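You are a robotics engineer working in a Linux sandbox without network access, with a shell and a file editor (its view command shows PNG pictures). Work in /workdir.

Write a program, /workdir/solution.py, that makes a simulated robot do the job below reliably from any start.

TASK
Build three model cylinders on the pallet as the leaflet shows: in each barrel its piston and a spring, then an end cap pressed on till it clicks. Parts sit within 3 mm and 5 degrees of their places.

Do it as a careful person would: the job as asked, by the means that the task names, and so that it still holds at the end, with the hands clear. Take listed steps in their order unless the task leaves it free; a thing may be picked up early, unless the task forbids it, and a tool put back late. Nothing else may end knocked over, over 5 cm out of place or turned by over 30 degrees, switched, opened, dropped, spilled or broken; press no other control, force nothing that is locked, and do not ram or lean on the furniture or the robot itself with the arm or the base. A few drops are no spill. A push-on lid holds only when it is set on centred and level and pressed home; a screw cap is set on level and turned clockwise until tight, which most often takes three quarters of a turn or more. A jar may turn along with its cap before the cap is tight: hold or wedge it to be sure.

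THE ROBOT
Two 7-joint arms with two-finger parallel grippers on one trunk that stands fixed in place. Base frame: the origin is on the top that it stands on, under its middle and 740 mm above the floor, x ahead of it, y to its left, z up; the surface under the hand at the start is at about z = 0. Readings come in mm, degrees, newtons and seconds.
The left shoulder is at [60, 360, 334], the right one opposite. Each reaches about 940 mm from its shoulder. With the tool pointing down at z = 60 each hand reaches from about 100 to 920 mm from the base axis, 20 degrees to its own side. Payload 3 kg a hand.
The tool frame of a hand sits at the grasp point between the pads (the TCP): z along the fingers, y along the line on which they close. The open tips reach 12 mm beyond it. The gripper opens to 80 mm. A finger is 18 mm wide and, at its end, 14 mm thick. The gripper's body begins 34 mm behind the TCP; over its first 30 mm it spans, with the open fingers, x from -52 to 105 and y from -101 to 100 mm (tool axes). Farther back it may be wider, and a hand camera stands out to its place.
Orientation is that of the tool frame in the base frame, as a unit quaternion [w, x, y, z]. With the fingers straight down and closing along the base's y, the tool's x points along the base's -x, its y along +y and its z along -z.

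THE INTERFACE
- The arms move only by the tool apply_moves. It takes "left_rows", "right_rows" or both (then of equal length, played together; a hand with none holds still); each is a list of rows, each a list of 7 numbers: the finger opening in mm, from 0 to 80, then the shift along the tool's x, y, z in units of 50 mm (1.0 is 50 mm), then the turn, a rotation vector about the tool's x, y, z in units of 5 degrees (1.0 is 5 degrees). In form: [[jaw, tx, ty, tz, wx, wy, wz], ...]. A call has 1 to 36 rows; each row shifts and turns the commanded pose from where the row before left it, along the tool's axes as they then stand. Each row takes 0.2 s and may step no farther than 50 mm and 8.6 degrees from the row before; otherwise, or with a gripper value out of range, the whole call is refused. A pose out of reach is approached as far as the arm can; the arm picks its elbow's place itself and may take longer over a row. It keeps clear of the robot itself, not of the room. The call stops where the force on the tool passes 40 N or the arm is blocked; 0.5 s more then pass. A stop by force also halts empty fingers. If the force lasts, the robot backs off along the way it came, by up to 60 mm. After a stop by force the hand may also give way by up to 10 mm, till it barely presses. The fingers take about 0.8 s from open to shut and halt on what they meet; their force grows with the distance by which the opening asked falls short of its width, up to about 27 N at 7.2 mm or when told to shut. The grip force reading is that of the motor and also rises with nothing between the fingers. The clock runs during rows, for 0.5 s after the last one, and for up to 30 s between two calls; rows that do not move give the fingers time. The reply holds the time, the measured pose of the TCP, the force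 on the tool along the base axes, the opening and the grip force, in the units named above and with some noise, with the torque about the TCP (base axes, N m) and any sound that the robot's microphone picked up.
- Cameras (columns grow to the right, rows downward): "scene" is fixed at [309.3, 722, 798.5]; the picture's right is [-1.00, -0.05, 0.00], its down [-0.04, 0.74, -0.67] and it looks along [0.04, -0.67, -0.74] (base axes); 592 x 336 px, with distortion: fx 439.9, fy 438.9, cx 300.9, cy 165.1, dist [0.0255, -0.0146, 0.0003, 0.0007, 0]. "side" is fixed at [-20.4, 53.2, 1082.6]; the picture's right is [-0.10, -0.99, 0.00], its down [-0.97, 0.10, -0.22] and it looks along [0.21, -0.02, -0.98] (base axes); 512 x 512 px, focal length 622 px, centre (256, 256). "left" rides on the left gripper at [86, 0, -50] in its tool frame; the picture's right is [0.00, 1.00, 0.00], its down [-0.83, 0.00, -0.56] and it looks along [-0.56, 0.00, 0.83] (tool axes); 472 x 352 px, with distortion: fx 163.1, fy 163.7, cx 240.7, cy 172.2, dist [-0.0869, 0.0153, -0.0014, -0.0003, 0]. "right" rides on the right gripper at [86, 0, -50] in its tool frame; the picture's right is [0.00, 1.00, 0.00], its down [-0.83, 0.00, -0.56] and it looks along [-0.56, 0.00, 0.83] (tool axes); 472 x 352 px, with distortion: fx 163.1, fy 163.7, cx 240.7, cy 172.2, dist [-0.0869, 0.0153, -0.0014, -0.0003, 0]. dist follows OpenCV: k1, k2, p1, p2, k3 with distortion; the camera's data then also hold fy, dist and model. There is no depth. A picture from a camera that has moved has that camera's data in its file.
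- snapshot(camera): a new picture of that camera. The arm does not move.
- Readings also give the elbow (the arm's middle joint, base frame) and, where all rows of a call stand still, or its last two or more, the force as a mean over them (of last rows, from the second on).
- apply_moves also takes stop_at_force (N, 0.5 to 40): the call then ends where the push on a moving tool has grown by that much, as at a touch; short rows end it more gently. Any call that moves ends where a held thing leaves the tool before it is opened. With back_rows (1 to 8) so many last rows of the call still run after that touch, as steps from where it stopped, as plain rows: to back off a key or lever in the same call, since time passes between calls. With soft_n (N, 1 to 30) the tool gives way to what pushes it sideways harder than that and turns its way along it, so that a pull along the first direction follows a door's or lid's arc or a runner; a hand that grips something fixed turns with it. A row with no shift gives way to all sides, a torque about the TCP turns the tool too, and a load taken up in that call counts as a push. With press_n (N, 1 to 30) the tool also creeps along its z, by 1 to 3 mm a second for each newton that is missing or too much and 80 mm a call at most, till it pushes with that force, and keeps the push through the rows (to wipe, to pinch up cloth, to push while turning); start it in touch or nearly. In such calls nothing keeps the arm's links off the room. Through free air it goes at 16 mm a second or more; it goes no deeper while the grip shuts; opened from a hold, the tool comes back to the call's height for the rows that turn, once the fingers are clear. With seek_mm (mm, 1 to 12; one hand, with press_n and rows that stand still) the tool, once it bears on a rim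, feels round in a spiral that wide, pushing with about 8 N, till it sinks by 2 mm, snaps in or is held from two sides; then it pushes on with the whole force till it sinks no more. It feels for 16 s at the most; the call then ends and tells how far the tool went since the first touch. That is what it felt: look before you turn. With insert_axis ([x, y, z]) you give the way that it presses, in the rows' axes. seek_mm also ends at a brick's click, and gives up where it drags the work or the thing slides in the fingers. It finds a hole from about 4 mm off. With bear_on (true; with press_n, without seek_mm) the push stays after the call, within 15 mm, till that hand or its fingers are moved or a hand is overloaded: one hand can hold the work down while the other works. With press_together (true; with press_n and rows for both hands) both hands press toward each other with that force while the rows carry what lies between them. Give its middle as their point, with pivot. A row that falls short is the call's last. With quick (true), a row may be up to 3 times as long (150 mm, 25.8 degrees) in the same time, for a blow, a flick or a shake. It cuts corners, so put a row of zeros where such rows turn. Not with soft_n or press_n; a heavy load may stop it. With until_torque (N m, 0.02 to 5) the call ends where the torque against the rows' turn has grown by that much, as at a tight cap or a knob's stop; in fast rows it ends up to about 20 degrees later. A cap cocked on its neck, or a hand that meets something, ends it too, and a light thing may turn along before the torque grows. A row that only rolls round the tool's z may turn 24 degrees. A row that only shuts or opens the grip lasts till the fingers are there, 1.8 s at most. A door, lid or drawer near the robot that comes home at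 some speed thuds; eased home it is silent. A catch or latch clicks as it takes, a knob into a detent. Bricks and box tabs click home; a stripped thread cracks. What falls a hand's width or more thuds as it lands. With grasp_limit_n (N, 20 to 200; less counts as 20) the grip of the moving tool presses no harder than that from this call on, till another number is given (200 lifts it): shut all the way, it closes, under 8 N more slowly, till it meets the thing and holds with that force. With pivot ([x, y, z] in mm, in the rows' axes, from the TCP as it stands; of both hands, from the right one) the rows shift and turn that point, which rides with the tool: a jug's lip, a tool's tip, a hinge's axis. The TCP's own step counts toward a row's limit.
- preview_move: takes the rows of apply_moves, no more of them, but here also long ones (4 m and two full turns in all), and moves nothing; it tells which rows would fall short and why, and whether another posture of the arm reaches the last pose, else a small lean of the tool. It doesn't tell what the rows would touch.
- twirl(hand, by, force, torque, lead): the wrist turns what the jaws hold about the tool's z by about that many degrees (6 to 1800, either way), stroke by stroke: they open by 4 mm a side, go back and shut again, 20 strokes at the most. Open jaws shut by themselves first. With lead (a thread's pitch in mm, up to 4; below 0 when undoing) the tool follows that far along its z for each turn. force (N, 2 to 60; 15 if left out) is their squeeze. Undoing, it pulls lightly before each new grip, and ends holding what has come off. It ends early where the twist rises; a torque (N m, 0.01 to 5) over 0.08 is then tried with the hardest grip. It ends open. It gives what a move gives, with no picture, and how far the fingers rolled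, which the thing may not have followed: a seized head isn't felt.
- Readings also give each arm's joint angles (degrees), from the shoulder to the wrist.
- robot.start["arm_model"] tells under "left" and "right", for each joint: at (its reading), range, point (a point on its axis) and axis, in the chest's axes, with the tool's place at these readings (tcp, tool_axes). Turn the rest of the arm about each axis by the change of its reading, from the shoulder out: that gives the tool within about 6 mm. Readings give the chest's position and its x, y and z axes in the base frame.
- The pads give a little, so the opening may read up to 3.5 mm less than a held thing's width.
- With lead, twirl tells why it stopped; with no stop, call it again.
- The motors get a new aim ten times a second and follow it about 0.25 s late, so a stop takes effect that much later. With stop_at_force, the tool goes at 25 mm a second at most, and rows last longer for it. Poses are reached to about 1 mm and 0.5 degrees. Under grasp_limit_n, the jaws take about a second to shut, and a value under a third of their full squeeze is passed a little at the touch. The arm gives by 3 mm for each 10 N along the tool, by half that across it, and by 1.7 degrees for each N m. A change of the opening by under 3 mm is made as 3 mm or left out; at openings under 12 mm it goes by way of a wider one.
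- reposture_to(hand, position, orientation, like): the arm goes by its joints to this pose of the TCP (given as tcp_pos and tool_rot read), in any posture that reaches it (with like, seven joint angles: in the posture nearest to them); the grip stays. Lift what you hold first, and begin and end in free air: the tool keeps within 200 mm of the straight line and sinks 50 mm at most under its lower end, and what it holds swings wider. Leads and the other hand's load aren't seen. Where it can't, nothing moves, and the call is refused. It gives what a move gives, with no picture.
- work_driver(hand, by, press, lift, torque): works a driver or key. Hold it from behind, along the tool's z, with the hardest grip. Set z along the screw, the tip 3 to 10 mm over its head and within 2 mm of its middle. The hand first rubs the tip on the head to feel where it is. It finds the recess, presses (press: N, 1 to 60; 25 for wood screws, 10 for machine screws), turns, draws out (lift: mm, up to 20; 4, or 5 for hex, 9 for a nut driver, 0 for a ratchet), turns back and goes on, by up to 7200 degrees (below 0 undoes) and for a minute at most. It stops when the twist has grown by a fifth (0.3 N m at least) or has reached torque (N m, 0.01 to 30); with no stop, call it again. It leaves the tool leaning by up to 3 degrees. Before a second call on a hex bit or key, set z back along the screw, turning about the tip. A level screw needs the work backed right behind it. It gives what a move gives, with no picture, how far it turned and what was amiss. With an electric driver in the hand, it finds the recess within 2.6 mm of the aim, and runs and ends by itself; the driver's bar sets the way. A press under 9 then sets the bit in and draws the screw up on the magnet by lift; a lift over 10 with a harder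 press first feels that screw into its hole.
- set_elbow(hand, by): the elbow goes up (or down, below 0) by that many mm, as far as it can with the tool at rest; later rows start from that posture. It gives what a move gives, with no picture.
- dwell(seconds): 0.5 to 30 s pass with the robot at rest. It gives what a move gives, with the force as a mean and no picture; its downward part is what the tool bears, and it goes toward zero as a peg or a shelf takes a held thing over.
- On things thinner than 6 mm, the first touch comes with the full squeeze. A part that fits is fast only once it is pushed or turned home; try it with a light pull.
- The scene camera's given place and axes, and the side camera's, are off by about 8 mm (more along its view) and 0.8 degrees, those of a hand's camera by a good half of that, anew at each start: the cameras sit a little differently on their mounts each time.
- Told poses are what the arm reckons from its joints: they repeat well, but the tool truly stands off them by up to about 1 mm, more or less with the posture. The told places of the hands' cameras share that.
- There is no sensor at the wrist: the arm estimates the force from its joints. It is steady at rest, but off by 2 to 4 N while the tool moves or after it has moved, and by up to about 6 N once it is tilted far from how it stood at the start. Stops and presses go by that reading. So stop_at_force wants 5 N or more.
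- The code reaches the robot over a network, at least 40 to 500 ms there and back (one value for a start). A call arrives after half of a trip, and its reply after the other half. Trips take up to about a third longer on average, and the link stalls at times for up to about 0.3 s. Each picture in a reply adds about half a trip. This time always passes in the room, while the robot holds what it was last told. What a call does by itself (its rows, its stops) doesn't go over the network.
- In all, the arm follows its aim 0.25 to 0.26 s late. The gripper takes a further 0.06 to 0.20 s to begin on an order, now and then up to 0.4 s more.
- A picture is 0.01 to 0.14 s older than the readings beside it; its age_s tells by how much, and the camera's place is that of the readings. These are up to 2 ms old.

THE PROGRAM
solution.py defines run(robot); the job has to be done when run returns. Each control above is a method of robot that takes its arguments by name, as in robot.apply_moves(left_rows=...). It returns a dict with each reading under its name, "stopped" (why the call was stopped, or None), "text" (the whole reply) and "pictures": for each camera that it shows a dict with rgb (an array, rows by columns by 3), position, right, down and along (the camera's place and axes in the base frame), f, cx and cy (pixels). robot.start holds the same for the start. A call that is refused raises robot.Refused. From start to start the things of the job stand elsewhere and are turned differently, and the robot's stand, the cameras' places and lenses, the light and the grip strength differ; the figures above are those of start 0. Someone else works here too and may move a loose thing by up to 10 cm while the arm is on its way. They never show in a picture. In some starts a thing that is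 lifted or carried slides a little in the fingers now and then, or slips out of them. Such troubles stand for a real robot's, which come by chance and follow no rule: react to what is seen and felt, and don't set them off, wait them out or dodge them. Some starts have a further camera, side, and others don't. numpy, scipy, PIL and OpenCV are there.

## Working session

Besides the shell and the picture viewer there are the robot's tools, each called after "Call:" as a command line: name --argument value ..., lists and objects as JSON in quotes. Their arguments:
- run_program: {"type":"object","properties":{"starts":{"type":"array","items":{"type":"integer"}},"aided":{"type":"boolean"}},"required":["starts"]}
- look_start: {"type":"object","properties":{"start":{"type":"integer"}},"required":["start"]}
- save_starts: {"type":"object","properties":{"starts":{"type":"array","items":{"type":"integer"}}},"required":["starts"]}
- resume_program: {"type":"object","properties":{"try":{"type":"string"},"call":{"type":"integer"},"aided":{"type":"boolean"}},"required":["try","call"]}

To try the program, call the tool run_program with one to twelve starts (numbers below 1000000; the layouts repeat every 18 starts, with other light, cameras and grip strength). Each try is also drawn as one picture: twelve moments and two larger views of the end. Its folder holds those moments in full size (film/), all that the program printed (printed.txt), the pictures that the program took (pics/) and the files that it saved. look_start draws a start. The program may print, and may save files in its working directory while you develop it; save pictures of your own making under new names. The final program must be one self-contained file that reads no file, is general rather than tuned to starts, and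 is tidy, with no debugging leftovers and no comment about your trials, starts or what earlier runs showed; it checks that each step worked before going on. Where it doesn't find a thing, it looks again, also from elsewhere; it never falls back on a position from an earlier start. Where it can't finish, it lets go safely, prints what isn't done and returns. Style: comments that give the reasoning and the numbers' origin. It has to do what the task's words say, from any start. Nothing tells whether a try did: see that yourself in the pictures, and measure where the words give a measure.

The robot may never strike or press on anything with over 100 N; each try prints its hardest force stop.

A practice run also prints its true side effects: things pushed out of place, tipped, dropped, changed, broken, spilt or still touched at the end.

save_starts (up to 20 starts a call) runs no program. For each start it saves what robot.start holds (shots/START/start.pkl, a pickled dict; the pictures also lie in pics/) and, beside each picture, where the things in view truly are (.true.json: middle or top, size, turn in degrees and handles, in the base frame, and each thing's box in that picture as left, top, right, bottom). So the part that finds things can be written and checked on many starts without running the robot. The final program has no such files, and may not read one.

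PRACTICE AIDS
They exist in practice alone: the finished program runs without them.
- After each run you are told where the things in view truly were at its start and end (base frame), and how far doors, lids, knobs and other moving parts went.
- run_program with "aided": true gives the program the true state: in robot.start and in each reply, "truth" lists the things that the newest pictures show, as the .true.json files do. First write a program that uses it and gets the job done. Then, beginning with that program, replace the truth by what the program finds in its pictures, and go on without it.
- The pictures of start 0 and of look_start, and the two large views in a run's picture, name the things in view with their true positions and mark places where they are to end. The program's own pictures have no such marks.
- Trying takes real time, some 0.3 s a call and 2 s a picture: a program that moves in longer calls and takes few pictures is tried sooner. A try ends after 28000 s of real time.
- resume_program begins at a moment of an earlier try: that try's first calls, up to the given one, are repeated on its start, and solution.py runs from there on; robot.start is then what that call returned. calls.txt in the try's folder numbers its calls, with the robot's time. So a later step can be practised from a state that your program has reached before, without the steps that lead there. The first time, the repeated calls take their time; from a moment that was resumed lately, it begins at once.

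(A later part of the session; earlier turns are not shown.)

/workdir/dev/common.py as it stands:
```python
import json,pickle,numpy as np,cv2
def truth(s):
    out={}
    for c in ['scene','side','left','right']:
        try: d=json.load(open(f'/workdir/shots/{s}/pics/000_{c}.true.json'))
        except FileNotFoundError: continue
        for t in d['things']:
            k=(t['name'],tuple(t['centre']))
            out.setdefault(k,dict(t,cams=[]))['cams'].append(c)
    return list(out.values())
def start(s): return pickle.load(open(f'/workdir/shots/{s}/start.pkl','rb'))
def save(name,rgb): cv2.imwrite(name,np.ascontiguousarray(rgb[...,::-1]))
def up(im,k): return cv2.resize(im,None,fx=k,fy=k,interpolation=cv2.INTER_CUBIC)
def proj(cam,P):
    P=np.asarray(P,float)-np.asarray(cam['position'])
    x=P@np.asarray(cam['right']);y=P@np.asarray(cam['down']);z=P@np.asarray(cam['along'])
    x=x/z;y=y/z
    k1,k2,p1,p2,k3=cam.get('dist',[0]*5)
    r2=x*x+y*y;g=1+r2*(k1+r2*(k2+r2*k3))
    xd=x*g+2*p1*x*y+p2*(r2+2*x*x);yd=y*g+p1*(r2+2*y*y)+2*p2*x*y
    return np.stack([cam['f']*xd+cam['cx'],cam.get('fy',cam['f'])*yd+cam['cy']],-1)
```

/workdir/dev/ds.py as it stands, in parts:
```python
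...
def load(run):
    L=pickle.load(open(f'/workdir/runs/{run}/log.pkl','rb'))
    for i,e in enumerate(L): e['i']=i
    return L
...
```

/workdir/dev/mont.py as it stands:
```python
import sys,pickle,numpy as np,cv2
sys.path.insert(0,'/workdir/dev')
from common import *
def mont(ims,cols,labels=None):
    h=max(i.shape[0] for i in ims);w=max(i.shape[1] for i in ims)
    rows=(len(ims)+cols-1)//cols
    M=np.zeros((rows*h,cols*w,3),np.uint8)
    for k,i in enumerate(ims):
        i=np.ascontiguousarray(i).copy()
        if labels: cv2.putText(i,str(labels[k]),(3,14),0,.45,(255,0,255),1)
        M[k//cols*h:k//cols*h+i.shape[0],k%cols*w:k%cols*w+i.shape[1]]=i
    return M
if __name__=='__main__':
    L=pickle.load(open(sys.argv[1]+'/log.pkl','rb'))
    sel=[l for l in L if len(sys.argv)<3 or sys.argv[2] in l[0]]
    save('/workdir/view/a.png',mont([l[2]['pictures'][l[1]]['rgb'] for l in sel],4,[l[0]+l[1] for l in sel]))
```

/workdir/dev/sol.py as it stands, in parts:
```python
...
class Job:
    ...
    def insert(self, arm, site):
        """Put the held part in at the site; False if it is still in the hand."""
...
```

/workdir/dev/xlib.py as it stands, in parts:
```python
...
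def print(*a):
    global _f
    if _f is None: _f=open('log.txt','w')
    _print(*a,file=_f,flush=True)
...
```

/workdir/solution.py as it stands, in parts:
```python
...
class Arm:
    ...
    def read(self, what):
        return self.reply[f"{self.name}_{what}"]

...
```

```bash
cd /workdir && cat src/20_vision.py | sed -n 381,730p
```

```text
                      for radius, bottom, top in part.shape.stack
                      for height in (top - 1, (bottom + top) / 2)])
    beside = Part(part.kind, flat(part.middle) + UP * part.lowest).ring(36, 0, 24)[0]
    tints = []
    for view in views:
        pixels = [view.project(points) for points in (core, beside)]
        colours = [sample(view.rgb, each)[view.shows(each)] for each in pixels]
        if min(map(len, colours)) >= 8:
            inner, outer = (np.median(np.log(each + 10), axis=0) for each in colours)
            tints.append(inner - outer)
    return np.median(tints, axis=0) if tints else None


def fit_part(views, part, spread, axes=np.eye(3)):
    """The part, shifted along and turned about `axes` to lie on the edges."""
    outlines = {view: part_outline(part, view.eye, 1.5) for view in views}

    def motion(by):
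        rot = turn_by(axes @ by[3:])
        return rot, part.middle + axes @ by[:3] - rot @ part.middle

    def pixels_for(view, by):
        rot, shift = motion(by)
        return view.project(outlines[view] @ rot.T + shift)

    return part.moved(*motion(refine(views, pixels_for, spread, (3, 2, 2))[0]))


def resting_spread(part):
    """How far a part at rest may be off: sideways, and in the way that it points."""
    return [3, 3, 0.1, 0, 0, 10 * part.lying]


def resting_axes(shape, yaws=range(0, 360, 15)):
    """The ways that a part can rest on something level."""
    # A piston's rod slopes down from the disc's edge to its own end.
    slope = (12.3 - 5) / 36 if shape is PISTON else 0
    lying = [unit(turn_by(UP * yaw) @ [1, 0, -slope]) for yaw in yaws]
    return [UP, *lying] + [-UP] * (shape is not PISTON)


def off_colour(colour, kind):
    """The doubt that a colour casts. Shadow and glare change brightness more than hue."""
    miss = colour - TINTS[kind]
    return 0.8 * np.sum((miss - 0.7 * miss.mean()) ** 2)


def outline_score(views, part, within):
    return best_shift(views, lambda view: part_outline(part, view.eye, 1.5),
                      square(within, 1), 0.8)[0]


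def close_merit(views, part):
    """The outline's score, raised by a colour that is the part's and not the table's."""
    colour = tint(views, part)
    if colour is None:
        return 0.0
    telling = min(off_colour(np.zeros(3), part.kind), 0.35)
    return outline_score(views, part, 0) + telling - off_colour(colour, part.kind)


def identify(views, spot, kinds, axes_for):
    """(merit, Part) for the likeliest of the kinds at rest within 15 mm of the spot."""
    views = [view for view in views if view.shows(view.project(spot + 10 * UP))]
    best = (0.0, None)
    for shape in dict.fromkeys(SHAPE_OF[kind] for kind in kinds if views):
        alike = [kind for kind in kinds if SHAPE_OF[kind] is shape]
        tried = []
        for axis in axes_for(shape):
            part = Part(alike[0], spot, axis).resting_at(spot)
            score, shift = best_shift(views, lambda view: part_outline(part, view.eye, 4),
                                      square(15, 2), 0.8)
            tried.append((score, part.foot + shift, axis))
        score, foot, axis = max(tried, key=first)
        colour = tint(views, Part(alike[0], foot, axis)) if score > best[0] else None
        for kind in alike * (colour is not None):
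            merit = score - off_colour(colour, kind)
            if merit > best[0]:
                best = (merit, Part(kind, foot, axis))
    return best


def busy_spots(views, room):
    """Places on the free table where nearly every picture shows edges.

    A thing covers its own place from all sides, and others from some only.
    """
    across = np.arange(-810, 810, 3.0)
    places = np.stack(np.meshgrid(np.arange(-40, 660, 3.0), across, 8.0), -1)[:, :, 0]
    seen = []
    for view in views:
        pixels = view.project(places)
        busy = sample(blurred(np.linalg.norm(view.grain, axis=2), 2.5), pixels)
        seen.append(np.where(view.shows(pixels), busy, np.inf))
    count = np.isfinite(seen).sum(0)
    fused = np.take_along_axis(np.sort(seen, axis=0), count[None] // 4, 0)[0]
    fused = blurred(np.where(count > 0, fused, 0).astype(np.float32), 1.5)
    # The table's sides, 480 mm off or more, are busy all along.
    sides = across[(np.median(fused, axis=1) > 0.25) & (np.abs(across) > 470)]
    fused[(across < sides[sides < 0].max(initial=-810) + 12)
          | (across > sides[sides > 0].min(initial=810) - 12)] = 0
    peaks = places[(fused == ndimage.maximum_filter(fused, 9)) & (fused > 0.25)]
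    return [flat(spot) for spot in peaks if room.is_table(spot)]


def pallet_spots(pallet):
    """Places where a dropped part may rest: the pallet's top, plate and pockets."""
    top = lattice((-42, -66, PALLET_TOP), (84, 0, 0), (0, 132, 0), spacing=30)
    ledges = lattice((-40, -88, PLATE_TOP), (80, 0, 0), (0, 176, 0), spacing=30)
    pockets = [(*pocket, SEAT[BARREL]) for pocket in POCKETS]
    return pallet.place(np.vstack([top, ledges[np.abs(ledges[:, 1]) > 80], pockets]))


def mask_fixed(views, room):
    for view in views:
        view.mask(room.leaflet.place(LEAFLET_CORNERS))
        for part in room.built():
            view.mask(part.hull()[::3])


class Scan:
    """Pictures of the whole table, in which the loose parts are sought.

    The pallet's own edges can pass for almost any part that lies on or beside
    it. So such readings rest on `fresh` edges only, which the first pictures
    from the same places lack.
    """

    def __init__(self, views, room):
        mask_fixed(views, room)
        self.views, self.room = views, room
        self.fresh = [view.since(old) for view in views for old in room.first_views
                      if view.repeats(old)]

    def nearest_views(self, point):
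        showing = [view for view in self.views if view.shows(view.project(point))]
        return sorted(showing, key=lambda view: np.linalg.norm(view.eye - point))[:6]

    def bears_out(self, part):
        return part.standing and part.lowest < 5 or outline_score(self.fresh, part, 1) > NEW

    def table_places(self, views):
        views = [view.without(self.room.pallet.place(PALLET_CORNERS)) for view in views]
        return [(spot, views) for spot in busy_spots(views, self.room)]

    def likely(self, places, kinds, axes_for, least):
        room = self.room

        def is_open(point, berth):
            return all(np.linalg.norm(point - part.middle) > berth
                       for part in room.loose + room.built())

        readings = [(*identify(views, spot, kinds, axes_for), views)
                    for spot, views in places if is_open(spot + 10 * UP, 24)]
        for merit, part, views in sorted(readings, key=first, reverse=True):
            if (merit > least and part.kind in room.missing() and is_open(part.middle, 18)
                    and (part.lowest > 5 or room.is_table(part.middle))):
                yield fit_part(views, part, resting_spread(part))

    def candidates(self):
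        """Readings of the parts that `room.loose` lacks, while the caller fills it.

        First come those that clearly stand on the table, then those that have
        fallen or are on the pallet, then the faint ones.
        """
        room, on_table = self.room, self.table_places(self.views)
        # At first all kinds are tried, lest a part be taken for one that's missing.
        yield from self.likely(on_table, list(SHAPE_OF), lambda _: [UP], FOUND)
        if room.missing() and self.fresh:
            places = self.table_places(self.fresh)
            places += [(spot, self.fresh) for spot in pallet_spots(room.pallet)]
            yield from self.likely(places, list(room.missing()), resting_axes, WORTH_A_LOOK)
        yield from self.likely(on_table, list(room.missing()), lambda _: [UP], WORTH_A_LOOK)


def all_axes():
    """Directions all round, about 15 degrees apart."""
    heights = np.linspace(-1, 1, 180)
    turns = np.arange(180) * np.pi * (3 - np.sqrt(5))     # the golden angle
    across = np.sqrt(1 - heights ** 2)
    return np.c_[across * np.cos(turns), across * np.sin(turns), heights]


def tones_round(view, middle, radii):
    """Log brightness on level circles, as an array (radius, direction)."""
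    pixels = view.project(middle + np.multiply.outer(radii, COMPASS))
    return np.log(sample(view.smooth, pixels).mean(-1) + 10)


def is_inverted(views, part):
    """Whether a barrel shows no bore, or a cap its spigot, 10 to 15 mm off the axis.

    Across that band a cap's tone varies by 0.03 on top and 0.11 underneath,
    a barrel's by over 0.4 on top and by under 0.13 underneath.
    """
    top = part.middle + UP * part.height / 2
    tones = np.hstack([tones_round(view, top, np.arange(10.5, 15.1, 0.5)) for view in views])
    relief = np.median(np.ptp(tones, axis=0))
    return relief > 0.06 if part.shape is CAP else relief < 0.27 and part.shape is BARREL


def groove_depth(views, barrel):
    """How dark a lying barrel is 27 mm from its foot: 0.03 or more at its groove, else 0."""
    heights = np.arange(24.25, 29.8, 0.25)[:, None, None]
    tones = []
    for view in views:
        points, out = barrel.ring(18, 0, 32)
        facing = points[out @ unit(view.eye - barrel.middle) > 0.6]
        pixels = view.project(facing + heights * barrel.axis)
        tones.append(np.log(sample(view.rgb, pixels).mean(-1) + 10))
    tones = np.hstack(tones)
    return np.median(np.minimum(tones[:-12], tones[12:]) - tones[6:-6], axis=1).max()


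def shoulder_lead(views, cap):
    """How far a lying cap's blue outline is shifted toward its top at its
    sides, against its middle. The spigot makes that 1.25 mm."""
    view = min(views, key=lambda view: abs(unit(view.eye - cap.middle) @ cap.axis))
    along = np.arange(-10, 10.1, 0.25)
    across = np.outer([-15, -8, 8, 15], unit(np.cross(cap.axis, view.eye - cap.middle)))
    pixels = view.project(cap.middle + across[:, None] + np.outer(along, cap.axis))
    blueness = np.log(sample(view.rgb, pixels) + 10) @ [-1, 0, 1]
    inside = np.clip((blueness - blueness.min()) / (np.ptp(blueness) + 1e-6) - 0.2, 1e-6, 0.4)
    return (inside @ along / inside.sum(1)) @ [0.5, -0.5, -0.5, 0.5]


def right_way_round(views, part):
    """A lying barrel or cap has nearly the same outline either way round,
    so its groove or its spigot has to tell."""
    twin = Part(part.kind, part.foot + part.height * part.axis, -part.axis)
    mark = groove_depth if part.shape is BARREL else shoulder_lead
    return max((part, twin), key=lambda part: mark(views, part))


def spring_axis(views, middle):
    """The way that a lying spring points. Its outline is square, so its stripes have to tell."""
    patch = (middle + 6 * UP + square(4, 0.5)).reshape(17, 17, 3)
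    slopes = np.hstack([np.gradient(sample(view.rgb, view.project(patch)).sum(2))
                        for view in views]).reshape(2, -1)
    return flat(np.linalg.eigh(slopes @ slopes.T)[1][:, 1])


def recognise(views, guess, room, is_credible):
    """The part that close pictures show near the guess, in any attitude; or None."""
    def best_among(axes, levels, spread_for):
        spot = flat(guess.middle)
        shifts = np.vstack([square(12, 2) + UP * level for level in levels])
        tried = []
        for axis in axes:
            part = Part(guess.kind, spot, axis).resting_at(spot)
            score, shift = best_shift(views, lambda view: part_outline(part, view.eye, 4),
                                      shifts, 2.0)
            tried.append((score, part.moved(np.eye(3), shift)))
        tried.sort(key=first, reverse=True)
        fits = [fit_part(views, part, spread_for(part)) for _, part in tried[:8]]
        return max(((close_merit(views, part) * is_credible(part), part) for part in fits),
                   key=first)

    views = [view for view in views if not is_behind(room.robot, guess, view.eye)] or views
    mask_fixed(views, room)
    merit, part = best_among(resting_axes(guess.shape), [guess.lowest], resting_spread)
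    others = room.obstacles(but=[guess])
    if (np.linalg.norm(others[:, :3] - guess.middle, axis=1) - others[:, 3]).min() < 30:
        # It may lean on something. With that much freedom, the fit has to be clearly better.
        levels = SEAT[BARREL] * (guess.lowest > 30) + np.array([0, 7, 14])
        free_merit, free = best_among(all_axes(), levels, lambda _: [3, 3, 3, 10, 10, 10])
        if free_merit > merit + 0.15:
            merit, part = free_merit, free
    if merit < CONFIRMED:
        return None
    axis = part.axis
    views = [view for view in views if view.shows(view.project(part.middle))] or views
    if part.shape is SPRING:
        axis = UP if abs(axis[2]) > 0.7 else spring_axis(views, part.middle)
    elif part.lying and part.shape is not PISTON:
        return right_way_round(views, part)
    elif not part.lying and part.standing == is_inverted(views, part):
        axis = -axis
    return Part(part.kind, part.middle - axis * part.height / 2, axis)


def sight_part(views, part):
    """The part as close pictures show it, or None if it isn't in the last one.

    If it has moved, the earlier pictures are out of date.
    """
    score, shift = best_shift(views[-1:], lambda view: part_outline(part, view.eye, 1.5),
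                              square(10, 1), 1.0)
    part = part.moved(np.eye(3), shift)
    if score < STILL_THERE and close_merit(views[-1:], part) < CONFIRMED:
        return None
    current = views[-1:] if np.linalg.norm(shift) > 2.5 else views
    return fit_part(current, part, resting_spread(part))


def sight_held(view, held):
    """The held part in the tool frame, as the picture shows it.

    One picture can't tell a shift toward the camera's side from one along
    the fingers, so a slide is taken to be downward, as weight would make it.
    The pads centre the part; what it seems off between them is the camera's
    error, which is kept, because it is in the sighting of the target too.
    """
    part = held.moved(view.tool_rot, view.tool_pos)
    drops = np.arange(-8, 12.1, 0.5)[:, None] * -UP
    score, shift = best_shift([view], lambda _: part_outline(part, view.eye, 1.5), drops, 1.0)
    axes = np.array([np.cross(view.tool_rot[:, 1], UP), view.tool_rot[:, 1], UP]).T
    # A rim in the background can beat the part's own by up to 0.1.
    slid = part.moved(np.eye(3), shift * (score > outline_score([view], part, 1) + 0.12))
    # The fit itself scatters by up to 4 degrees and 1.5 mm; less isn't believed.
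    seen = fit_part([view], slid, [0.05, 1, 2, 0, 3, 0], axes)
    if seen.axis @ part.axis > np.cos(np.radians(4)):
        moved = fit_part([view], slid, [0.05, 1, 2, 0, 0, 0], axes).foot - part.foot
        seen = part.moved(np.eye(3), moved if abs(moved[2]) > 1.5 else flat(moved))
    return seen.moved(view.tool_rot.T, -view.tool_rot.T @ view.tool_pos)


def sight_pocket(view, site, built):
    """The middle of the site's pocket, from the pallet's edges that nothing hides."""
    for part in built:
        view = view.without(part.hull()[::3])
    pallet = view.arm.pallet
    middle, outline = pallet.place([*site.offset, 0]), pallet_outline() - flat(site.offset)

    def pixels_for(view, by):
        return view.project(Frame(middle + by[:3], pallet.yaw + by[3]).place(outline))

    return middle + flat(refine([view], pixels_for, [2, 2, 1, 0.5], (3, 2, 2))[0])


def seated_score(view, part):
    """The edge score of the uppermost rims. A spring's are too much like the
    bore's, so for it this tells how bright its top coil is against both sides."""
    if part.shape is SPRING:
        tones = tones_round(view, part.foot + 16.4 * UP, np.arange(5.75, 10.8, 0.25))
        ridges = tones[3:-3] - np.maximum(tones[:-6], tones[6:])
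        return np.percentile(ridges.max(0), 70)
    rims = [ring_strokes(part, radius, height, 24) for radius, height in part.shape.rims
            if height > part.height - 2]
    return best_shift([view], lambda _: np.vstack(rims), square(2, 0.5), 0.8)[0]


def shows_seated(view, part):
    """Whether the part's top is seen where it belongs, from above."""
    return seated_score(view, part) > SEATED[part.shape]
```

```bash
cd /workdir && python3 dev/build.py - && awk 'length>100' solution.py | head; python3 -m pyflakes solution.py 2>/dev/null; python3 - <<'EOF'
import ast,re
src=open('/workdir/solution.py').read()
t=ast.parse(src)
names=set()
for n in ast.walk(t):
    if isinstance(n,(ast.FunctionDef,ast.ClassDef)): names.add(n.name)
for n in t.body:
    if isinstance(n,ast.Assign):
        for x in ast.walk(n.targets[0]):
            if isinstance(x,ast.Name): names.add(x.id)
    if isinstance(n,(ast.Import,ast.ImportFrom)):
        for a in n.names: names.add(a.asname or a.name)
for k in sorted(names):
    if len(re.findall(r'\b'+k+r'\b',src))<2: print('unused',k)
print(len(src.splitlines()))
EOF
grep -n -i "trial\|earlier run\|start [0-9]\|debug\|truth\|open(" solution.py; cat dev/R; cat dev/build.py
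```

```text
2249
783:        def is_open(point, berth):
788:                    for spot, views in places if is_open(spot + 10 * UP, 24)]
790:            if (merit > least and part.kind in room.missing() and is_open(part.middle, 18)
#!/bin/bash
for d in /workdir/runs/$1_*; do echo == $(basename $d); head -5 $d/printed.txt; grep -E 'EVENT|STEP (put_down|real|examine)' $d/log.txt | sed 's/stopped in row/STOP/; s/the commanded pose is now the//' | cut -c1-${2:-170}; echo "snaps at release: $(grep 'heard: snap' $d/log.txt | awk '$4==1' | wc -l)"; done
import sys,glob
parts=sorted(f for f in glob.glob('/workdir/src/*.py') if not f.split('/')[-1].startswith('9'))
src=''.join(open(f).read() for f in parts)
open('/workdir/dev/sol.py','w').write(src)
for extra in sys.argv[1:]:
    if extra!='-': src+='\n'+open(f'/workdir/src/{extra}.py').read()
if sys.argv[1:]: open('/workdir/solution.py','w').write(src.rstrip()+'\n')
```

Call:
run_program --starts '[81,82,83,84,85,86,87,88,89,90,91,92]'

```text
start 81: the program ran to its end; ended at 822 s after 666 calls; force stops 0; side effects: none; picture: runs/035_start81/film.png
truly, at the start (base frame, mm): red cylinder barrel middle [418.0, 179.0, 16.0], turned 54.0 degrees; brass rod piston middle [362.0, 329.0, 22.0], turned 77.0 degrees; return spring middle [173.0, 201.0, 9.0], turned -4.0 degrees; black cylinder barrel middle [300.0, -44.0, 16.0], turned -144.0 degrees; nylon rod piston middle [492.0, -140.0, 22.0], turned -158.0 degrees; return spring middle [403.0, 436.0, 9.0], turned 173.0 degrees; silver cylinder barrel middle [235.0, -218.0, 16.0], turned 57.0 degrees; brass rod piston middle [329.0, -221.0, 22.0], turned -24.0 degrees; return spring middle [188.0, 49.0, 9.0], turned -23.0 degrees; cylinder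 end cap middle [291.0, 325.0, 6.0], turned 109.0 degrees; cylinder end cap middle [323.0, 453.0, 6.0], turned -163.0 degrees; cylinder end cap middle [301.0, -150.0, 6.0], turned -157.0 degrees; leaflet middle [585.0, 120.0, 133.0], turned -98.0 degrees; build pallet middle [290.0, 130.0, 30.0], turned -90.0 degrees
truly, at the end (base frame, mm): red cylinder barrel middle [261.0, 183.0, 63.0], turned 68.0 degrees; brass rod piston middle [262.0, 183.0, 73.0], turned 72.0 degrees; return spring middle [262.0, 183.0, 68.0], turned 76.0 degrees; black cylinder barrel middle [262.0, 77.0, 63.0], turned -158.0 degrees; nylon rod piston middle [261.0, 77.0, 73.0], turned 180.0 degrees; return spring middle [260.0, 77.0, 68.0], turned 128.0 degrees; silver cylinder barrel middle [320.0, 77.0, 63.0], turned 78.0 degrees; brass rod piston middle [320.0, 77.0, 73.0], turned -5.0 degrees; return spring middle [321.0, 76.0, 68.0], turned -9.0 degrees; cylinder end cap middle [261.0, 183.0, 83.0], turned 88.0 degrees; cylinder end cap middle [320.0, 77.0, 83.0], turned 158.0 degrees; cylinder end cap middle [262.0, 77.0, 83.0], turned -135.0 degrees
truly, parts that move: brown spares box inner wall turns from 90 (shut) to 0 (open) degrees: -0 at the start, -0 to -0 on the way, -0 at the end

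start 82: the program ran to its end; ended at 810 s after 597 calls; force stops 0; side effects: none; picture: runs/035_start82/film.png
truly, at the start (base frame, mm): red cylinder barrel middle [119.0, 86.0, 16.0], turned 55.0 degrees; brass rod piston middle [412.0, 29.0, 22.0], turned -132.0 degrees; return spring middle [412.0, 167.0, 9.0], turned 49.0 degrees; black cylinder barrel middle [406.0, -364.0, 16.0], turned 123.0 degrees; nylon rod piston middle [391.0, -186.0, 22.0], turned -150.0 degrees; return spring middle [264.0, 351.0, 9.0], turned 60.0 degrees; silver cylinder barrel middle [242.0, -234.0, 16.0], turned 17.0 degrees; brass rod piston middle [272.0, -150.0, 22.0], turned -130.0 degrees; return spring middle [189.0, -340.0, 9.0], turned -68.0 degrees; cylinder end cap middle [266.0, 251.0, 6.0], turned -25.0 degrees; cylinder end cap middle [377.0, 337.0, 6.0], turned -63.0 degrees; cylinder end cap middle [307.0, -406.0, 6.0], turned 113.0 degrees; leaflet middle [580.0, 5.0, 133.0], turned -86.0 degrees; build pallet middle [290.0, 30.0, 30.0], turned -90.0 degrees
truly, at the end (base frame, mm): red cylinder barrel middle [262.0, 83.0, 63.0], turned 10.0 degrees; brass rod piston middle [261.0, 83.0, 73.0], turned -155.0 degrees; return spring middle [262.0, 82.0, 68.0], turned 16.0 degrees; black cylinder barrel middle [261.0, -23.0, 63.0], turned 168.0 degrees; nylon rod piston middle [261.0, -23.0, 73.0], turned -125.0 degrees; return spring middle [261.0, -24.0, 68.0], turned 55.0 degrees; silver cylinder barrel middle [319.0, -23.0, 63.0], turned 22.0 degrees; brass rod piston middle [319.0, -23.0, 73.0], turned -125.0 degrees; return spring middle [319.0, -23.0, 68.0], turned 68.0 degrees; cylinder end cap middle [262.0, 83.0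, 83.0], turned -30.0 degrees; cylinder end cap middle [261.0, -23.0, 83.0], turned -82.0 degrees; cylinder end cap middle [319.0, -23.0, 83.0], turned 153.0 degrees

start 83: the program ran to its end; ended at 656 s after 574 calls; force stops 0; side effects: none; picture: runs/035_start83/film.png
truly, at the start (base frame, mm): red cylinder barrel middle [299.0, 295.0, 16.0], turned 136.0 degrees; brass rod piston middle [203.0, 295.0, 22.0], turned -90.0 degrees; return spring middle [470.0, 351.0, 9.0], turned -121.0 degrees; black cylinder barrel middle [157.0, -199.0, 16.0], turned 114.0 degrees; nylon rod piston middle [179.0, 15.0, 22.0], turned -99.0 degrees; return spring middle [403.0, 444.0, 9.0], turned -98.0 degrees; silver cylinder barrel middle [179.0, 105.0, 16.0], turned -34.0 degrees; brass rod piston middle [346.0, -66.0, 22.0], turned -167.0 degrees; return spring middle [181.0, -65.0, 9.0], turned -113.0 degrees; cylinder end cap middle [355.0, 396.0, 6.0], turned 174.0 degrees; cylinder end cap middle [309.0, 519.0, 6.0], turned -78.0 degrees; cylinder end cap middle [295.0, -24.0, 6.0], turned 96.0 degrees; leaflet middle [589.0, 89.0, 133.0], turned -96.0 degrees; build pallet middle [290.0, 130.0, 30.0], turned -90.0 degrees
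truly, at the end (base frame, mm): red cylinder barrel middle [262.0, 183.0, 63.0], turned 121.0 degrees; brass rod piston middle [320.0, 77.0, 73.0], turned 165.0 degrees; return spring middle [260.0, 77.0, 68.0], turned -148.0 degrees; black cylinder barrel middle [261.0, 77.0, 63.0], turned 149.0 degrees; nylon rod piston middle [261.0, 77.0, 73.0], turned -104.0 degrees; silver cylinder barrel middle [319.0, 77.0, 63.0], turned 1.0 degrees; brass rod piston middle [262.0, 183.0, 73.0], turned -152.0 degrees; return spring middle [261.0, 182.0, 68.0], turned -102.0 degrees; cylinder end cap middle [261.0, 77.0, 83.0], turned 128.0 degrees; cylinder end cap middle [319.0, 77.0, 83.0], turned -129.0 degrees; cylinder end cap middle [262.0, 183.0, 83.0], turned 71.0 degrees
truly, parts that move: brown spares box inner wall turns from 90 (shut) to 0 (open) degrees: -0 at the start, -0 to -0 on the way, -0 at the end

start 84: the program ran to its end; ended at 767 s after 523 calls; force stops 0; side effects: none; picture: runs/035_start84/film.png
truly, at the start (base frame, mm): red cylinder barrel middle [174.0, 140.0, 16.0], turned 30.0 degrees; brass rod piston middle [155.0, 25.0, 22.0], turned -100.0 degrees; return spring middle [333.0, 143.0, 9.0], turned 56.0 degrees; black cylinder barrel middle [396.0, -102.0, 16.0], turned -24.0 degrees; nylon rod piston middle [383.0, -373.0, 22.0], turned -172.0 degrees; return spring middle [244.0, 217.0, 9.0], turned 98.0 degrees; silver cylinder barrel middle [396.0, -225.0, 16.0], turned 22.0 degrees; brass rod piston middle [461.0, -248.0, 22.0], turned 70.0 degrees; return spring middle [334.0, -224.0, 9.0], turned -38.0 degrees; cylinder end cap middle [162.0, 222.0, 6.0], turned 120.0 degrees; cylinder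 end cap middle [318.0, 401.0, 6.0], turned 111.0 degrees; cylinder end cap middle [116.0, -83.0, 6.0], turned 160.0 degrees; leaflet middle [580.0, 40.0, 133.0], turned -96.0 degrees; build pallet middle [290.0, -20.0, 30.0], turned -90.0 degrees
truly, at the end (base frame, mm): red cylinder barrel middle [261.0, 33.0, 63.0], turned 6.0 degrees; brass rod piston middle [320.0, -73.0, 73.0], turned -121.0 degrees; return spring middle [319.0, -73.0, 68.0], turned 81.0 degrees; black cylinder barrel middle [261.0, -73.0, 63.0], turned 22.0 degrees; nylon rod piston middle [261.0, -73.0, 73.0], turned -124.0 degrees; return spring middle [261.0, 32.0, 68.0], turned 93.0 degrees; silver cylinder barrel middle [320.0, -73.0, 63.0], turned 34.0 degrees; brass rod piston middle [261.0, 33.0, 73.0], turned 106.0 degrees; return spring middle [261.0, -72.0, 68.0], turned -33.0 degrees; cylinder end cap middle [261.0, -73.0, 83.0], turned 42.0 degrees; cylinder end cap middle [320.0, -73.0, 83.0], turned 46.0 degrees; cylinder end cap middle [261.0, 33.0, 83.0], turned 116.0 degrees

start 85: the program ran to its end; ended at 853 s after 606 calls; force stops 0; side effects: none; picture: runs/035_start85/film.png
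truly, at the start (base frame, mm): red cylinder barrel middle [402.0, 47.0, 16.0], turned 48.0 degrees; brass rod piston middle [391.0, 147.0, 22.0], turned 27.0 degrees; return spring middle [237.0, 192.0, 9.0], turned -104.0 degrees; black cylinder barrel middle [378.0, -259.0, 16.0], turned -171.0 degrees; nylon rod piston middle [425.0, -76.0, 22.0], turned 22.0 degrees; return spring middle [119.0, 215.0, 9.0], turned -148.0 degrees; silver cylinder barrel middle [352.0, -450.0, 16.0], turned -42.0 degrees; brass rod piston middle [119.0, -36.0, 22.0], turned 50.0 degrees; return spring middle [189.0, -100.0, 9.0], turned 42.0 degrees; cylinder end cap middle [345.0, 226.0, 6.0], turned 79.0 degrees; cylinder end cap middle [323.0, 316.0, 6.0], turned -161.0 degrees; cylinder end cap middle [197.0, -374.0, 6.0], turned -4.0 degrees; leaflet middle [576.0, -82.0, 133.0], turned -88.0 degrees; build pallet middle [290.0, -20.0, 30.0], turned -90.0 degrees
truly, at the end (base frame, mm): red cylinder barrel middle [261.0, 33.0, 63.0], turned 73.0 degrees; brass rod piston middle [261.0, 34.0, 73.0], turned 3.0 degrees; return spring middle [261.0, 34.0, 68.0], turned -110.0 degrees; black cylinder barrel middle [261.0, -73.0, 63.0], turned -135.0 degrees; nylon rod piston middle [262.0, -73.0, 73.0], turned 37.0 degrees; return spring middle [318.0, -72.0, 68.0], turned 121.0 degrees; silver cylinder barrel middle [319.0, -73.0, 63.0], turned -1.0 degrees; brass rod piston middle [319.0, -72.0, 73.0], turned 65.0 degrees; return spring middle [261.0, -74.0, 68.0], turned -23.0 degrees; cylinder end cap middle [261.0, 33.0, 83.0], turned 87.0 degrees; cylinder end cap middle [261.0, -73.0, 83.0], turned 179.0 degrees; cylinder end cap middle [319.0, -73.0, 83.0],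 turned 159.0 degrees

start 86: the program ran to its end; ended at 1107 s after 729 calls; force stops 0; side effects: none; picture: runs/035_start86/film.png
truly, at the start (base frame, mm): red cylinder barrel middle [139.0, 86.0, 16.0], turned 14.0 degrees; brass rod piston middle [397.0, 95.0, 22.0], turned -6.0 degrees; return spring middle [102.0, 183.0, 9.0], turned -52.0 degrees; black cylinder barrel middle [95.0, -223.0, 16.0], turned -155.0 degrees; nylon rod piston middle [315.0, -144.0, 22.0], turned -149.0 degrees; return spring middle [219.0, 311.0, 9.0], turned -158.0 degrees; silver cylinder barrel middle [412.0, -20.0, 16.0], turned -66.0 degrees; brass rod piston middle [449.0, -113.0, 22.0], turned 128.0 degrees; return spring middle [433.0, -208.0, 9.0], turned -25.0 degrees; cylinder end cap middle [383.0, 220.0, 6.0], turned -97.0 degrees; cylinder end cap middle [333.0, 358.0, 6.0], turned 112.0 degrees; cylinder end cap middle [271.0, -49.0, 6.0], turned -27.0 degrees; leaflet middle [576.0, 203.0, 133.0], turned -86.0 degrees; build pallet middle [290.0, 130.0, 30.0], turned -90.0 degrees
truly, at the end (base frame, mm): red cylinder barrel middle [261.0, 184.0, 63.0], turned 49.0 degrees; brass rod piston middle [319.0, 76.0, 73.0], turned -14.0 degrees; return spring middle [260.0, 77.0, 68.0], turned -82.0 degrees; black cylinder barrel middle [261.0, 77.0, 63.0], turned -170.0 degrees; nylon rod piston middle [261.0, 78.0, 73.0], turned -154.0 degrees; return spring middle [318.0, 75.0, 68.0], turned 87.0 degrees; silver cylinder barrel middle [319.0, 76.0, 63.0], turned -71.0 degrees; brass rod piston middle [261.0, 184.0, 73.0], turned 153.0 degrees; return spring middle [262.0, 185.0, 68.0], turned 0.0 degrees; cylinder end cap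 middle [319.0, 76.0, 83.0], turned 104.0 degrees; cylinder end cap middle [261.0, 77.0, 83.0], turned 93.0 degrees; cylinder end cap middle [261.0, 184.0, 83.0], turned -31.0 degrees
truly, parts that move: brown spares box inner wall turns from 90 (shut) to 0 (open) degrees: -0 at the start, -0 to -0 on the way, -0 at the end

start 87: the program ran to its end; ended at 1811 s after 1272 calls; force stops 0; side effects: none; picture: runs/035_start87/film.png
truly, at the start (base frame, mm): red cylinder barrel middle [192.0, 231.0, 16.0], turned 47.0 degrees; brass rod piston middle [148.0, 5.0, 22.0], turned 60.0 degrees; return spring middle [207.0, 99.0, 9.0], turned 114.0 degrees; black cylinder barrel middle [184.0, -256.0, 16.0], turned 127.0 degrees; nylon rod piston middle [382.0, -171.0, 22.0], turned 127.0 degrees; return spring middle [219.0, 425.0, 9.0], turned -168.0 degrees; silver cylinder barrel middle [345.0, -240.0, 16.0], turned 177.0 degrees; brass rod piston middle [235.0, -183.0, 22.0], turned 160.0 degrees; return spring middle [349.0, -331.0, 9.0], turned 126.0 degrees; cylinder end cap middle [212.0, 159.0, 6.0], turned -4.0 degrees; cylinder end cap middle [383.0, 398.0, 6.0], turned -85.0 degrees; cylinder end cap middle [280.0, -452.0, 6.0], turned 178.0 degrees; leaflet middle [588.0, -62.0, 133.0], turned -87.0 degrees
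truly, at the end (base frame, mm): red cylinder barrel middle [261.0, 33.0, 63.0], turned -8.0 degrees; brass rod piston middle [320.0, -74.0, 73.0], turned -61.0 degrees; return spring middle [263.0, -75.0, 68.0], turned -169.0 degrees; black cylinder barrel middle [261.0, -74.0, 63.0], turned -137.0 degrees; nylon rod piston middle [262.0, -74.0, 73.0], turned 112.0 degrees; return spring middle [321.0, -74.0, 68.0], turned 30.0 degrees; silver cylinder barrel middle [319.0, -74.0, 63.0], turned 55.0 degrees; brass rod piston middle [261.0, 33.0, 73.0], turned 175.0 degrees; return spring middle [261.0, 33.0, 68.0], turned 156.0 degrees; cylinder end cap middle [261.0, 33.0, 83.0], turned -19.0 degrees; cylinder end cap middle [261.0, -74.0, 83.0], turned -114.0 degrees; cylinder end cap middle [319.0, -74.0, 83.0], turned -151.0 degrees

start 88: the program ran to its end; ended at 680 s after 582 calls; force stops 0; side effects: none; picture: runs/035_start88/film.png
truly, at the start (base frame, mm): red cylinder barrel middle [348.0, 151.0, 16.0], turned 147.0 degrees; brass rod piston middle [181.0, 36.0, 22.0], turned -141.0 degrees; return spring middle [419.0, 210.0, 9.0], turned -53.0 degrees; black cylinder barrel middle [398.0, -153.0, 16.0], turned -47.0 degrees; nylon rod piston middle [415.0, -82.0, 22.0], turned 13.0 degrees; return spring middle [359.0, 211.0, 9.0], turned -36.0 degrees; silver cylinder barrel middle [275.0, -331.0, 16.0], turned -52.0 degrees; brass rod piston middle [200.0, -139.0, 22.0], turned -98.0 degrees; return spring middle [384.0, -381.0, 9.0], turned -44.0 degrees; cylinder end cap middle [151.0, 215.0, 6.0], turned 11.0 degrees; cylinder end cap middle [300.0, 329.0, 6.0], turned -70.0 degrees; cylinder end cap middle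 [329.0, -231.0, 6.0], turned 96.0 degrees; leaflet middle [553.0, -150.0, 133.0], turned -91.0 degrees; build pallet middle [290.0, -20.0, 30.0], turned -90.0 degrees
truly, at the end (base frame, mm): red cylinder barrel middle [261.0, 33.0, 63.0], turned 151.0 degrees; brass rod piston middle [319.0, -73.0, 73.0], turned -146.0 degrees; return spring middle [261.0, 33.0, 68.0], turned -79.0 degrees; black cylinder barrel middle [261.0, -73.0, 63.0], turned 7.0 degrees; nylon rod piston middle [260.0, -73.0, 73.0], turned -12.0 degrees; return spring middle [260.0, -74.0, 68.0], turned -63.0 degrees; silver cylinder barrel middle [319.0, -73.0, 63.0], turned -17.0 degrees; brass rod piston middle [261.0, 33.0, 73.0], turned -45.0 degrees; return spring middle [319.0, -74.0, 68.0], turned -14.0 degrees; cylinder end cap middle [319.0, -73.0, 83.0], turned -72.0 degrees; cylinder end cap middle [261.0, 33.0, 83.0], turned -86.0 degrees; cylinder end cap middle [261.0, -73.0, 83.0], turned 114.0 degrees

start 89: the program ran to its end; ended at 760 s after 666 calls; force stops 0; side effects: none; picture: runs/035_start89/film.png
truly, at the start (base frame, mm): red cylinder barrel middle [389.0, 212.0, 16.0], turned -82.0 degrees; brass rod piston middle [443.0, 225.0, 22.0], turned 9.0 degrees; return spring middle [453.0, 291.0, 9.0], turned -174.0 degrees; black cylinder barrel middle [298.0, -91.0, 16.0], turned -174.0 degrees; nylon rod piston middle [405.0, -181.0, 22.0], turned 110.0 degrees; return spring middle [337.0, 382.0, 9.0], turned 57.0 degrees; silver cylinder barrel middle [359.0, -27.0, 16.0], turned 32.0 degrees; brass rod piston middle [306.0, -151.0, 22.0], turned 54.0 degrees; return spring middle [206.0, 90.0, 9.0], turned 36.0 degrees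; cylinder end cap middle [468.0, 450.0, 6.0], turned 42.0 degrees; cylinder end cap middle [283.0, 553.0, 6.0], turned -177.0 degrees; cylinder end cap middle [397.0, -117.0, 6.0], turned 44.0 degrees; leaflet middle [589.0, 160.0, 133.0], turned -89.0 degrees
truly, at the end (base frame, mm): red cylinder barrel middle [261.0, 183.0, 63.0], turned -47.0 degrees; brass rod piston middle [261.0, 183.0, 73.0], turned 35.0 degrees; return spring middle [261.0, 77.0, 68.0], turned 155.0 degrees; black cylinder barrel middle [261.0, 77.0, 63.0], turned -170.0 degrees; nylon rod piston middle [262.0, 77.0, 73.0], turned 134.0 degrees; return spring middle [261.0, 183.0, 68.0], turned 53.0 degrees; silver cylinder barrel middle [319.0, 77.0, 63.0], turned 8.0 degrees; brass rod piston middle [319.0, 77.0, 73.0], turned 67.0 degrees; return spring middle [318.0, 75.0, 68.0], turned -127.0 degrees; cylinder end cap middle [261.0, 77.0, 83.0], turned 19.0 degrees; cylinder end cap middle [319.0, 77.0, 83.0], turned 126.0 degrees; cylinder end cap middle [261.0, 183.0, 83.0], turned 59.0 degrees
truly, parts that move: brown spares box inner wall turns from 90 (shut) to 0 (open) degrees: -0 at the start, -0 to -0 on the way, -0 at the end

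start 90: the program ran to its end; ended at 673 s after 519 calls; force stops 0; side effects: none; picture: runs/035_start90/film.png
truly, at the start (base frame, mm): red cylinder barrel middle [352.0, 194.0, 16.0], turned -28.0 degrees; brass rod piston middle [152.0, 79.0, 22.0], turned -88.0 degrees; return spring middle [456.0, -8.0, 9.0], turned -105.0 degrees; black cylinder barrel middle [287.0, -225.0, 16.0], turned 101.0 degrees; nylon rod piston middle [233.0, -152.0, 22.0], turned 80.0 degrees; return spring middle [273.0, 263.0, 9.0], turned 6.0 degrees; silver cylinder barrel middle [130.0, -97.0, 16.0], turned 4.0 degrees; brass rod piston middle [147.0, -180.0, 22.0], turned 136.0 degrees; return spring middle [415.0, -90.0, 9.0], turned -43.0 degrees; cylinder end cap middle [423.0, 274.0, 6.0], turned -162.0 degrees; cylinder end cap middle [352.0, 331.0, 6.0], turned 85.0 degrees; cylinder end cap middle [411.0, -269.0, 6.0], turned -165.0 degrees; leaflet middle [593.0, 108.0, 133.0], turned -93.0 degrees; build pallet middle [290.0, 30.0, 30.0], turned -90.0 degrees
truly, at the end (base frame, mm): red cylinder barrel middle [261.0, 83.0, 63.0], turned -22.0 degrees; brass rod piston middle [319.0, -23.0, 73.0], turned -58.0 degrees; return spring middle [318.0, -23.0, 68.0], turned -65.0 degrees; black cylinder barrel middle [261.0, -23.0, 63.0], turned 106.0 degrees; nylon rod piston middle [261.0, -24.0, 73.0], turned 85.0 degrees; return spring middle [262.0, -24.0, 68.0], turned 39.0 degrees; silver cylinder barrel middle [319.0, -23.0, 63.0], turned 50.0 degrees; brass rod piston middle [261.0, 83.0, 73.0], turned 162.0 degrees; return spring middle [261.0, 83.0, 68.0], turned -7.0 degrees; cylinder end cap middle [261.0, -23.0, 83.0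], turned 178.0 degrees; cylinder end cap middle [319.0, -23.0, 83.0], turned 65.0 degrees; cylinder end cap middle [261.0, 83.0, 83.0], turned -127.0 degrees

start 91: the program ran to its end; ended at 1140 s after 855 calls; force stops 0; side effects: none; picture: runs/035_start91/film.png
truly, at the start (base frame, mm): red cylinder barrel middle [267.0, 322.0, 16.0], turned 79.0 degrees; brass rod piston middle [140.0, 212.0, 22.0], turned 147.0 degrees; return spring middle [373.0, 343.0, 9.0], turned -103.0 degrees; black cylinder barrel middle [90.0, -179.0, 16.0], turned -128.0 degrees; nylon rod piston middle [163.0, -48.0, 22.0], turned -31.0 degrees; return spring middle [276.0, 505.0, 9.0], turned -55.0 degrees; silver cylinder barrel middle [148.0, -111.0, 16.0], turned 3.0 degrees; brass rod piston middle [342.0, -116.0, 22.0], turned 173.0 degrees; return spring middle [172.0, -269.0, 9.0], turned -148.0 degrees; cylinder end cap middle [377.0, 153.0, 6.0], turned 65.0 degrees; cylinder end cap middle [295.0, 438.0, 6.0], turned -4.0 degrees; cylinder end cap middle [104.0, -48.0, 6.0], turned 171.0 degrees; leaflet middle [560.0, 45.0, 133.0], turned -92.0 degrees; build pallet middle [240.0, 80.0, 30.0], turned -90.0 degrees
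truly, at the end (base frame, mm): red cylinder barrel middle [212.0, 133.0, 63.0], turned 74.0 degrees; brass rod piston middle [269.0, 27.0, 73.0], turned -38.0 degrees; return spring middle [213.0, 132.0, 68.0], turned -112.0 degrees; black cylinder barrel middle [211.0, 27.0, 63.0], turned -113.0 degrees; nylon rod piston middle [211.0, 27.0, 73.0], turned 3.0 degrees; return spring middle [211.0, 26.0, 68.0], turned -100.0 degrees; silver cylinder barrel middle [269.0, 27.0, 63.0], turned 26.0 degrees; brass rod piston middle [212.0, 133.0, 73.0], turned -173.0 degrees; return spring middle [270.0, 26.0, 68.0], turned -9.0 degrees; cylinder end cap middle [212.0, 133.0, 83.0], turned 68.0 degrees; cylinder end cap middle [211.0, 27.0, 83.0], turned -63.0 degrees; cylinder end cap middle [269.0, 27.0, 83.0], turned -164.0 degrees

start 92: the program ran to its end; ended at 895 s after 751 calls; force stops 0; side effects: none; picture: runs/035_start92/film.png
truly, at the start (base frame, mm): red cylinder barrel middle [423.0, 101.0, 16.0], turned 68.0 degrees; brass rod piston middle [365.0, 263.0, 22.0], turned 39.0 degrees; return spring middle [286.0, 177.0, 9.0], turned 81.0 degrees; black cylinder barrel middle [321.0, -223.0, 16.0], turned -10.0 degrees; nylon rod piston middle [143.0, -246.0, 22.0], turned -101.0 degrees; return spring middle [234.0, 295.0, 9.0], turned -6.0 degrees; silver cylinder barrel middle [254.0, -251.0, 16.0], turned 66.0 degrees; brass rod piston middle [381.0, -122.0, 22.0], turned -153.0 degrees; return spring middle [468.0, -186.0, 9.0], turned -54.0 degrees; cylinder end cap middle [140.0, 196.0, 6.0], turned 149.0 degrees; cylinder end cap middle [174.0, 377.0, 6.0], turned 77.0 degrees; cylinder end cap middle [271.0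, -126.0, 6.0], turned -140.0 degrees; leaflet middle [602.0, 85.0, 133.0], turned -102.0 degrees; build pallet middle [290.0, 30.0, 30.0], turned -90.0 degrees
truly, at the end (base frame, mm): red cylinder barrel middle [261.0, 83.0, 63.0], turned 83.0 degrees; brass rod piston middle [319.0, -23.0, 73.0], turned 30.0 degrees; black cylinder barrel middle [260.0, -23.0, 63.0], turned -27.0 degrees; nylon rod piston middle [261.0, -24.0, 73.0], turned 102.0 degrees; return spring middle [260.0, -23.0, 68.0], turned -99.0 degrees; silver cylinder barrel middle [319.0, -23.0, 63.0], turned 72.0 degrees; brass rod piston middle [261.0, 83.0, 73.0], turned -168.0 degrees; return spring middle [262.0, 82.0, 68.0], turned -38.0 degrees; cylinder end cap middle [261.0, 83.0, 83.0], turned 118.0 degrees; cylinder end cap middle [319.0, -23.0, 83.0], turned 75.0 degrees; cylinder end cap middle [260.0, -23.0, 83.0], turned 76.0 degrees
```

```bash
cd /workdir && for s in 81 82 83 84 85 86 87 88 89 90 91 92; do echo "== $s: printed: [$(cat runs/035_start$s/printed.txt | head -5)] pics $(ls runs/035_start$s/pics/*.png | wc -l)"; done; ls runs/035_start87 runs/035_start87/film | head -40; head -5 runs/035_start87/calls.txt; cat dev/pp.py
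```

```text
== 81: printed: [] pics 147
== 82: printed: [] pics 129
== 83: printed: [] pics 123
== 84: printed: [] pics 120
== 85: printed: [] pics 129
== 86: printed: [] pics 156
== 87: printed: [] pics 254
== 88: printed: [] pics 122
== 89: printed: [] pics 147
== 90: printed: [] pics 119
== 91: printed: [] pics 194
== 92: printed: [] pics 171
runs/035_start87:
calls.txt
film
film.png
pics
printed.txt
solution.py

runs/035_start87/film:
00_0s.png
01_54s.png
02_101s.png
03_166s.png
04_284s.png
05_441s.png
06_612s.png
07_810s.png
08_1005s.png
09_1240s.png
10_1527s.png
11_1811s.png
1 1.1 s apply_moves
2 2.2 s apply_moves
3 2.6 s preview_move
4 4.2 s apply_moves
5 6.7 s apply_moves
# montage of the program's own pictures: pp.py run idx,idx cols scale
import sys,glob,json,numpy as np,cv2
sys.path.insert(0,'/workdir/dev')
from common import *
from mont import mont
run,sel=sys.argv[1:3];cols=int(sys.argv[3]) if len(sys.argv)>3 else 3;k=float(sys.argv[4]) if len(sys.argv)>4 else 1
F=sorted(glob.glob(f'/workdir/runs/{run}/pics/*.png'));S=[]
for s in sel.split(','):
    a=s.split('-');S+=[f for f in F if int(a[0])<=int(f.split('/')[-1].split('_')[0])<=int(a[-1])]
L=[]
for f in S:
    j=json.load(open(f[:-3]+'json'));L.append(f.split('/')[-1][:-4]+' '+str([int(x) for x in j['position']]))
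save('/workdir/view/a.png',mont([up(cv2.imread(f)[...,::-1].copy(),k) for f in S],cols,L));print(L)
```

View /workdir/runs/035_start83/film.png

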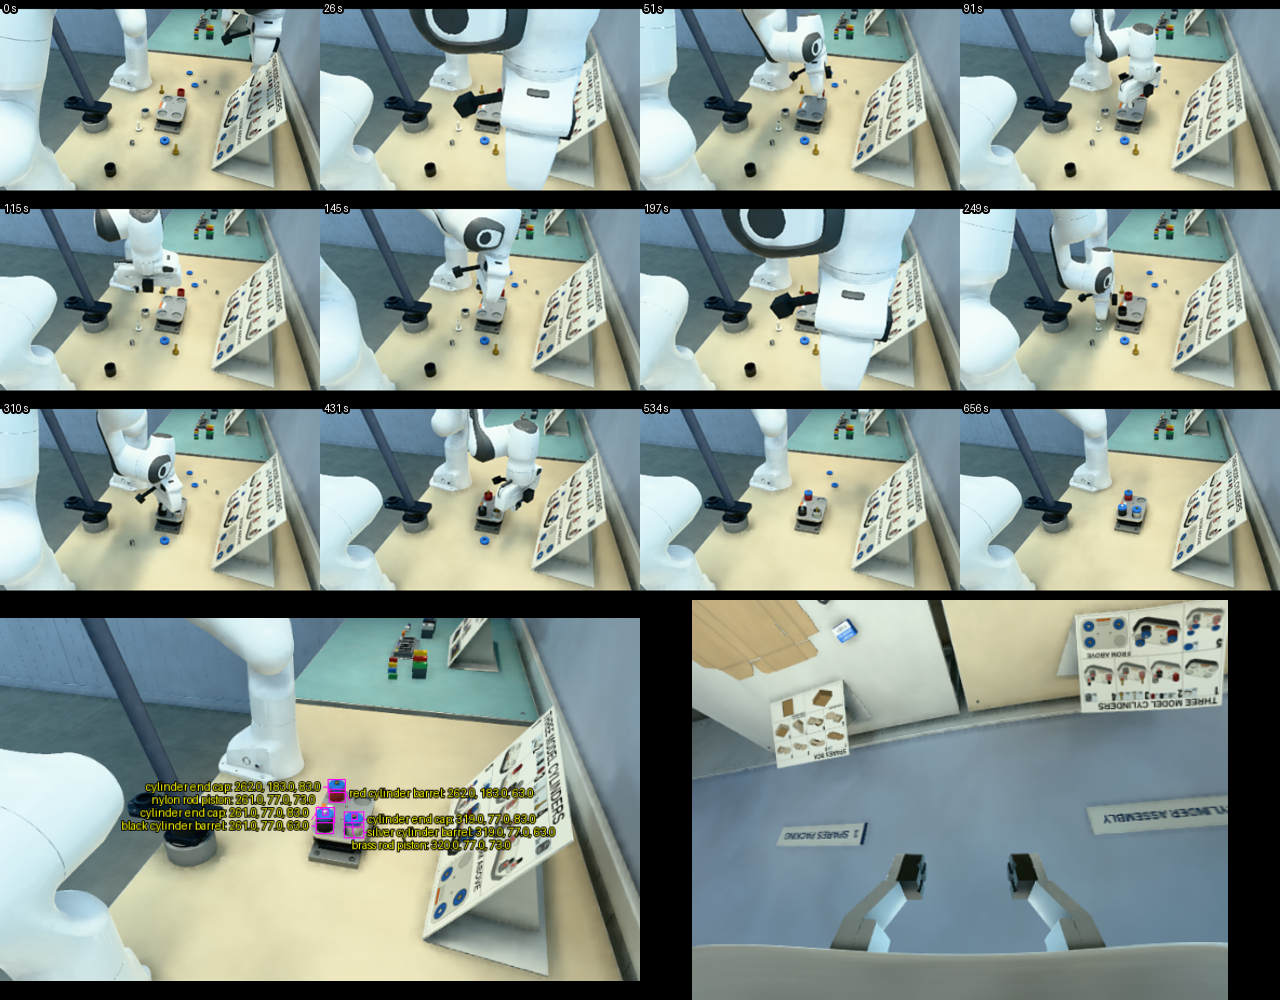

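```bash
cd /workdir && cat > dev/over.py <<'EOF'
# crops of the pictures taken straight over a point: over.py run x y [run x y ...]
import sys,glob,json,numpy as np,cv2
sys.path.insert(0,'/workdir/dev')
from common import *
from mont import mont
A=sys.argv[1:];ims=[];L=[]
for run,x,y in zip(A[::3],A[1::3],A[2::3]):
    p=np.array([float(x),float(y),76.])
    for f in sorted(glob.glob(f'/workdir/runs/{run}/pics/*.png')):
        j=json.load(open(f[:-3]+'json'));e=np.array(j['position'])
        if np.linalg.norm(e[:2]-p[:2])<9 and e[2]<185:
            R=np.array([j['right'],j['down'],j['along']]);c=R@(p-e)
            u,v=cv2.projectPoints(c[None],np.zeros(3),np.zeros(3),np.array([[j['f'],0,j['cx']],[0,j['fy'],j['cy']],[0,0,1]]),np.array(j['dist'],float))[0][0,0]
            im=cv2.imread(f)[...,::-1].copy()
            ims.append(cv2.resize(cv2.getRectSubPix(im,(90,90),(float(u),float(v))),(225,225),interpolation=cv2.INTER_CUBIC));L.append(run[-2:]+' '+f.split('/')[-1][:-4])
save('/workdir/view/a.png',mont(ims,6,L));print(L)
EOF
python3 dev/over.py 035_start83 319 77 035_start92 319 -23
```

```text
['83 243_right', '83 327_right', '83 413_left', '83 586_left', '83 601_left', '83 618_left', '92 242_left', '92 500_right', '92 583_right', '92 780_right', '92 784_right', '92 800_right']
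```

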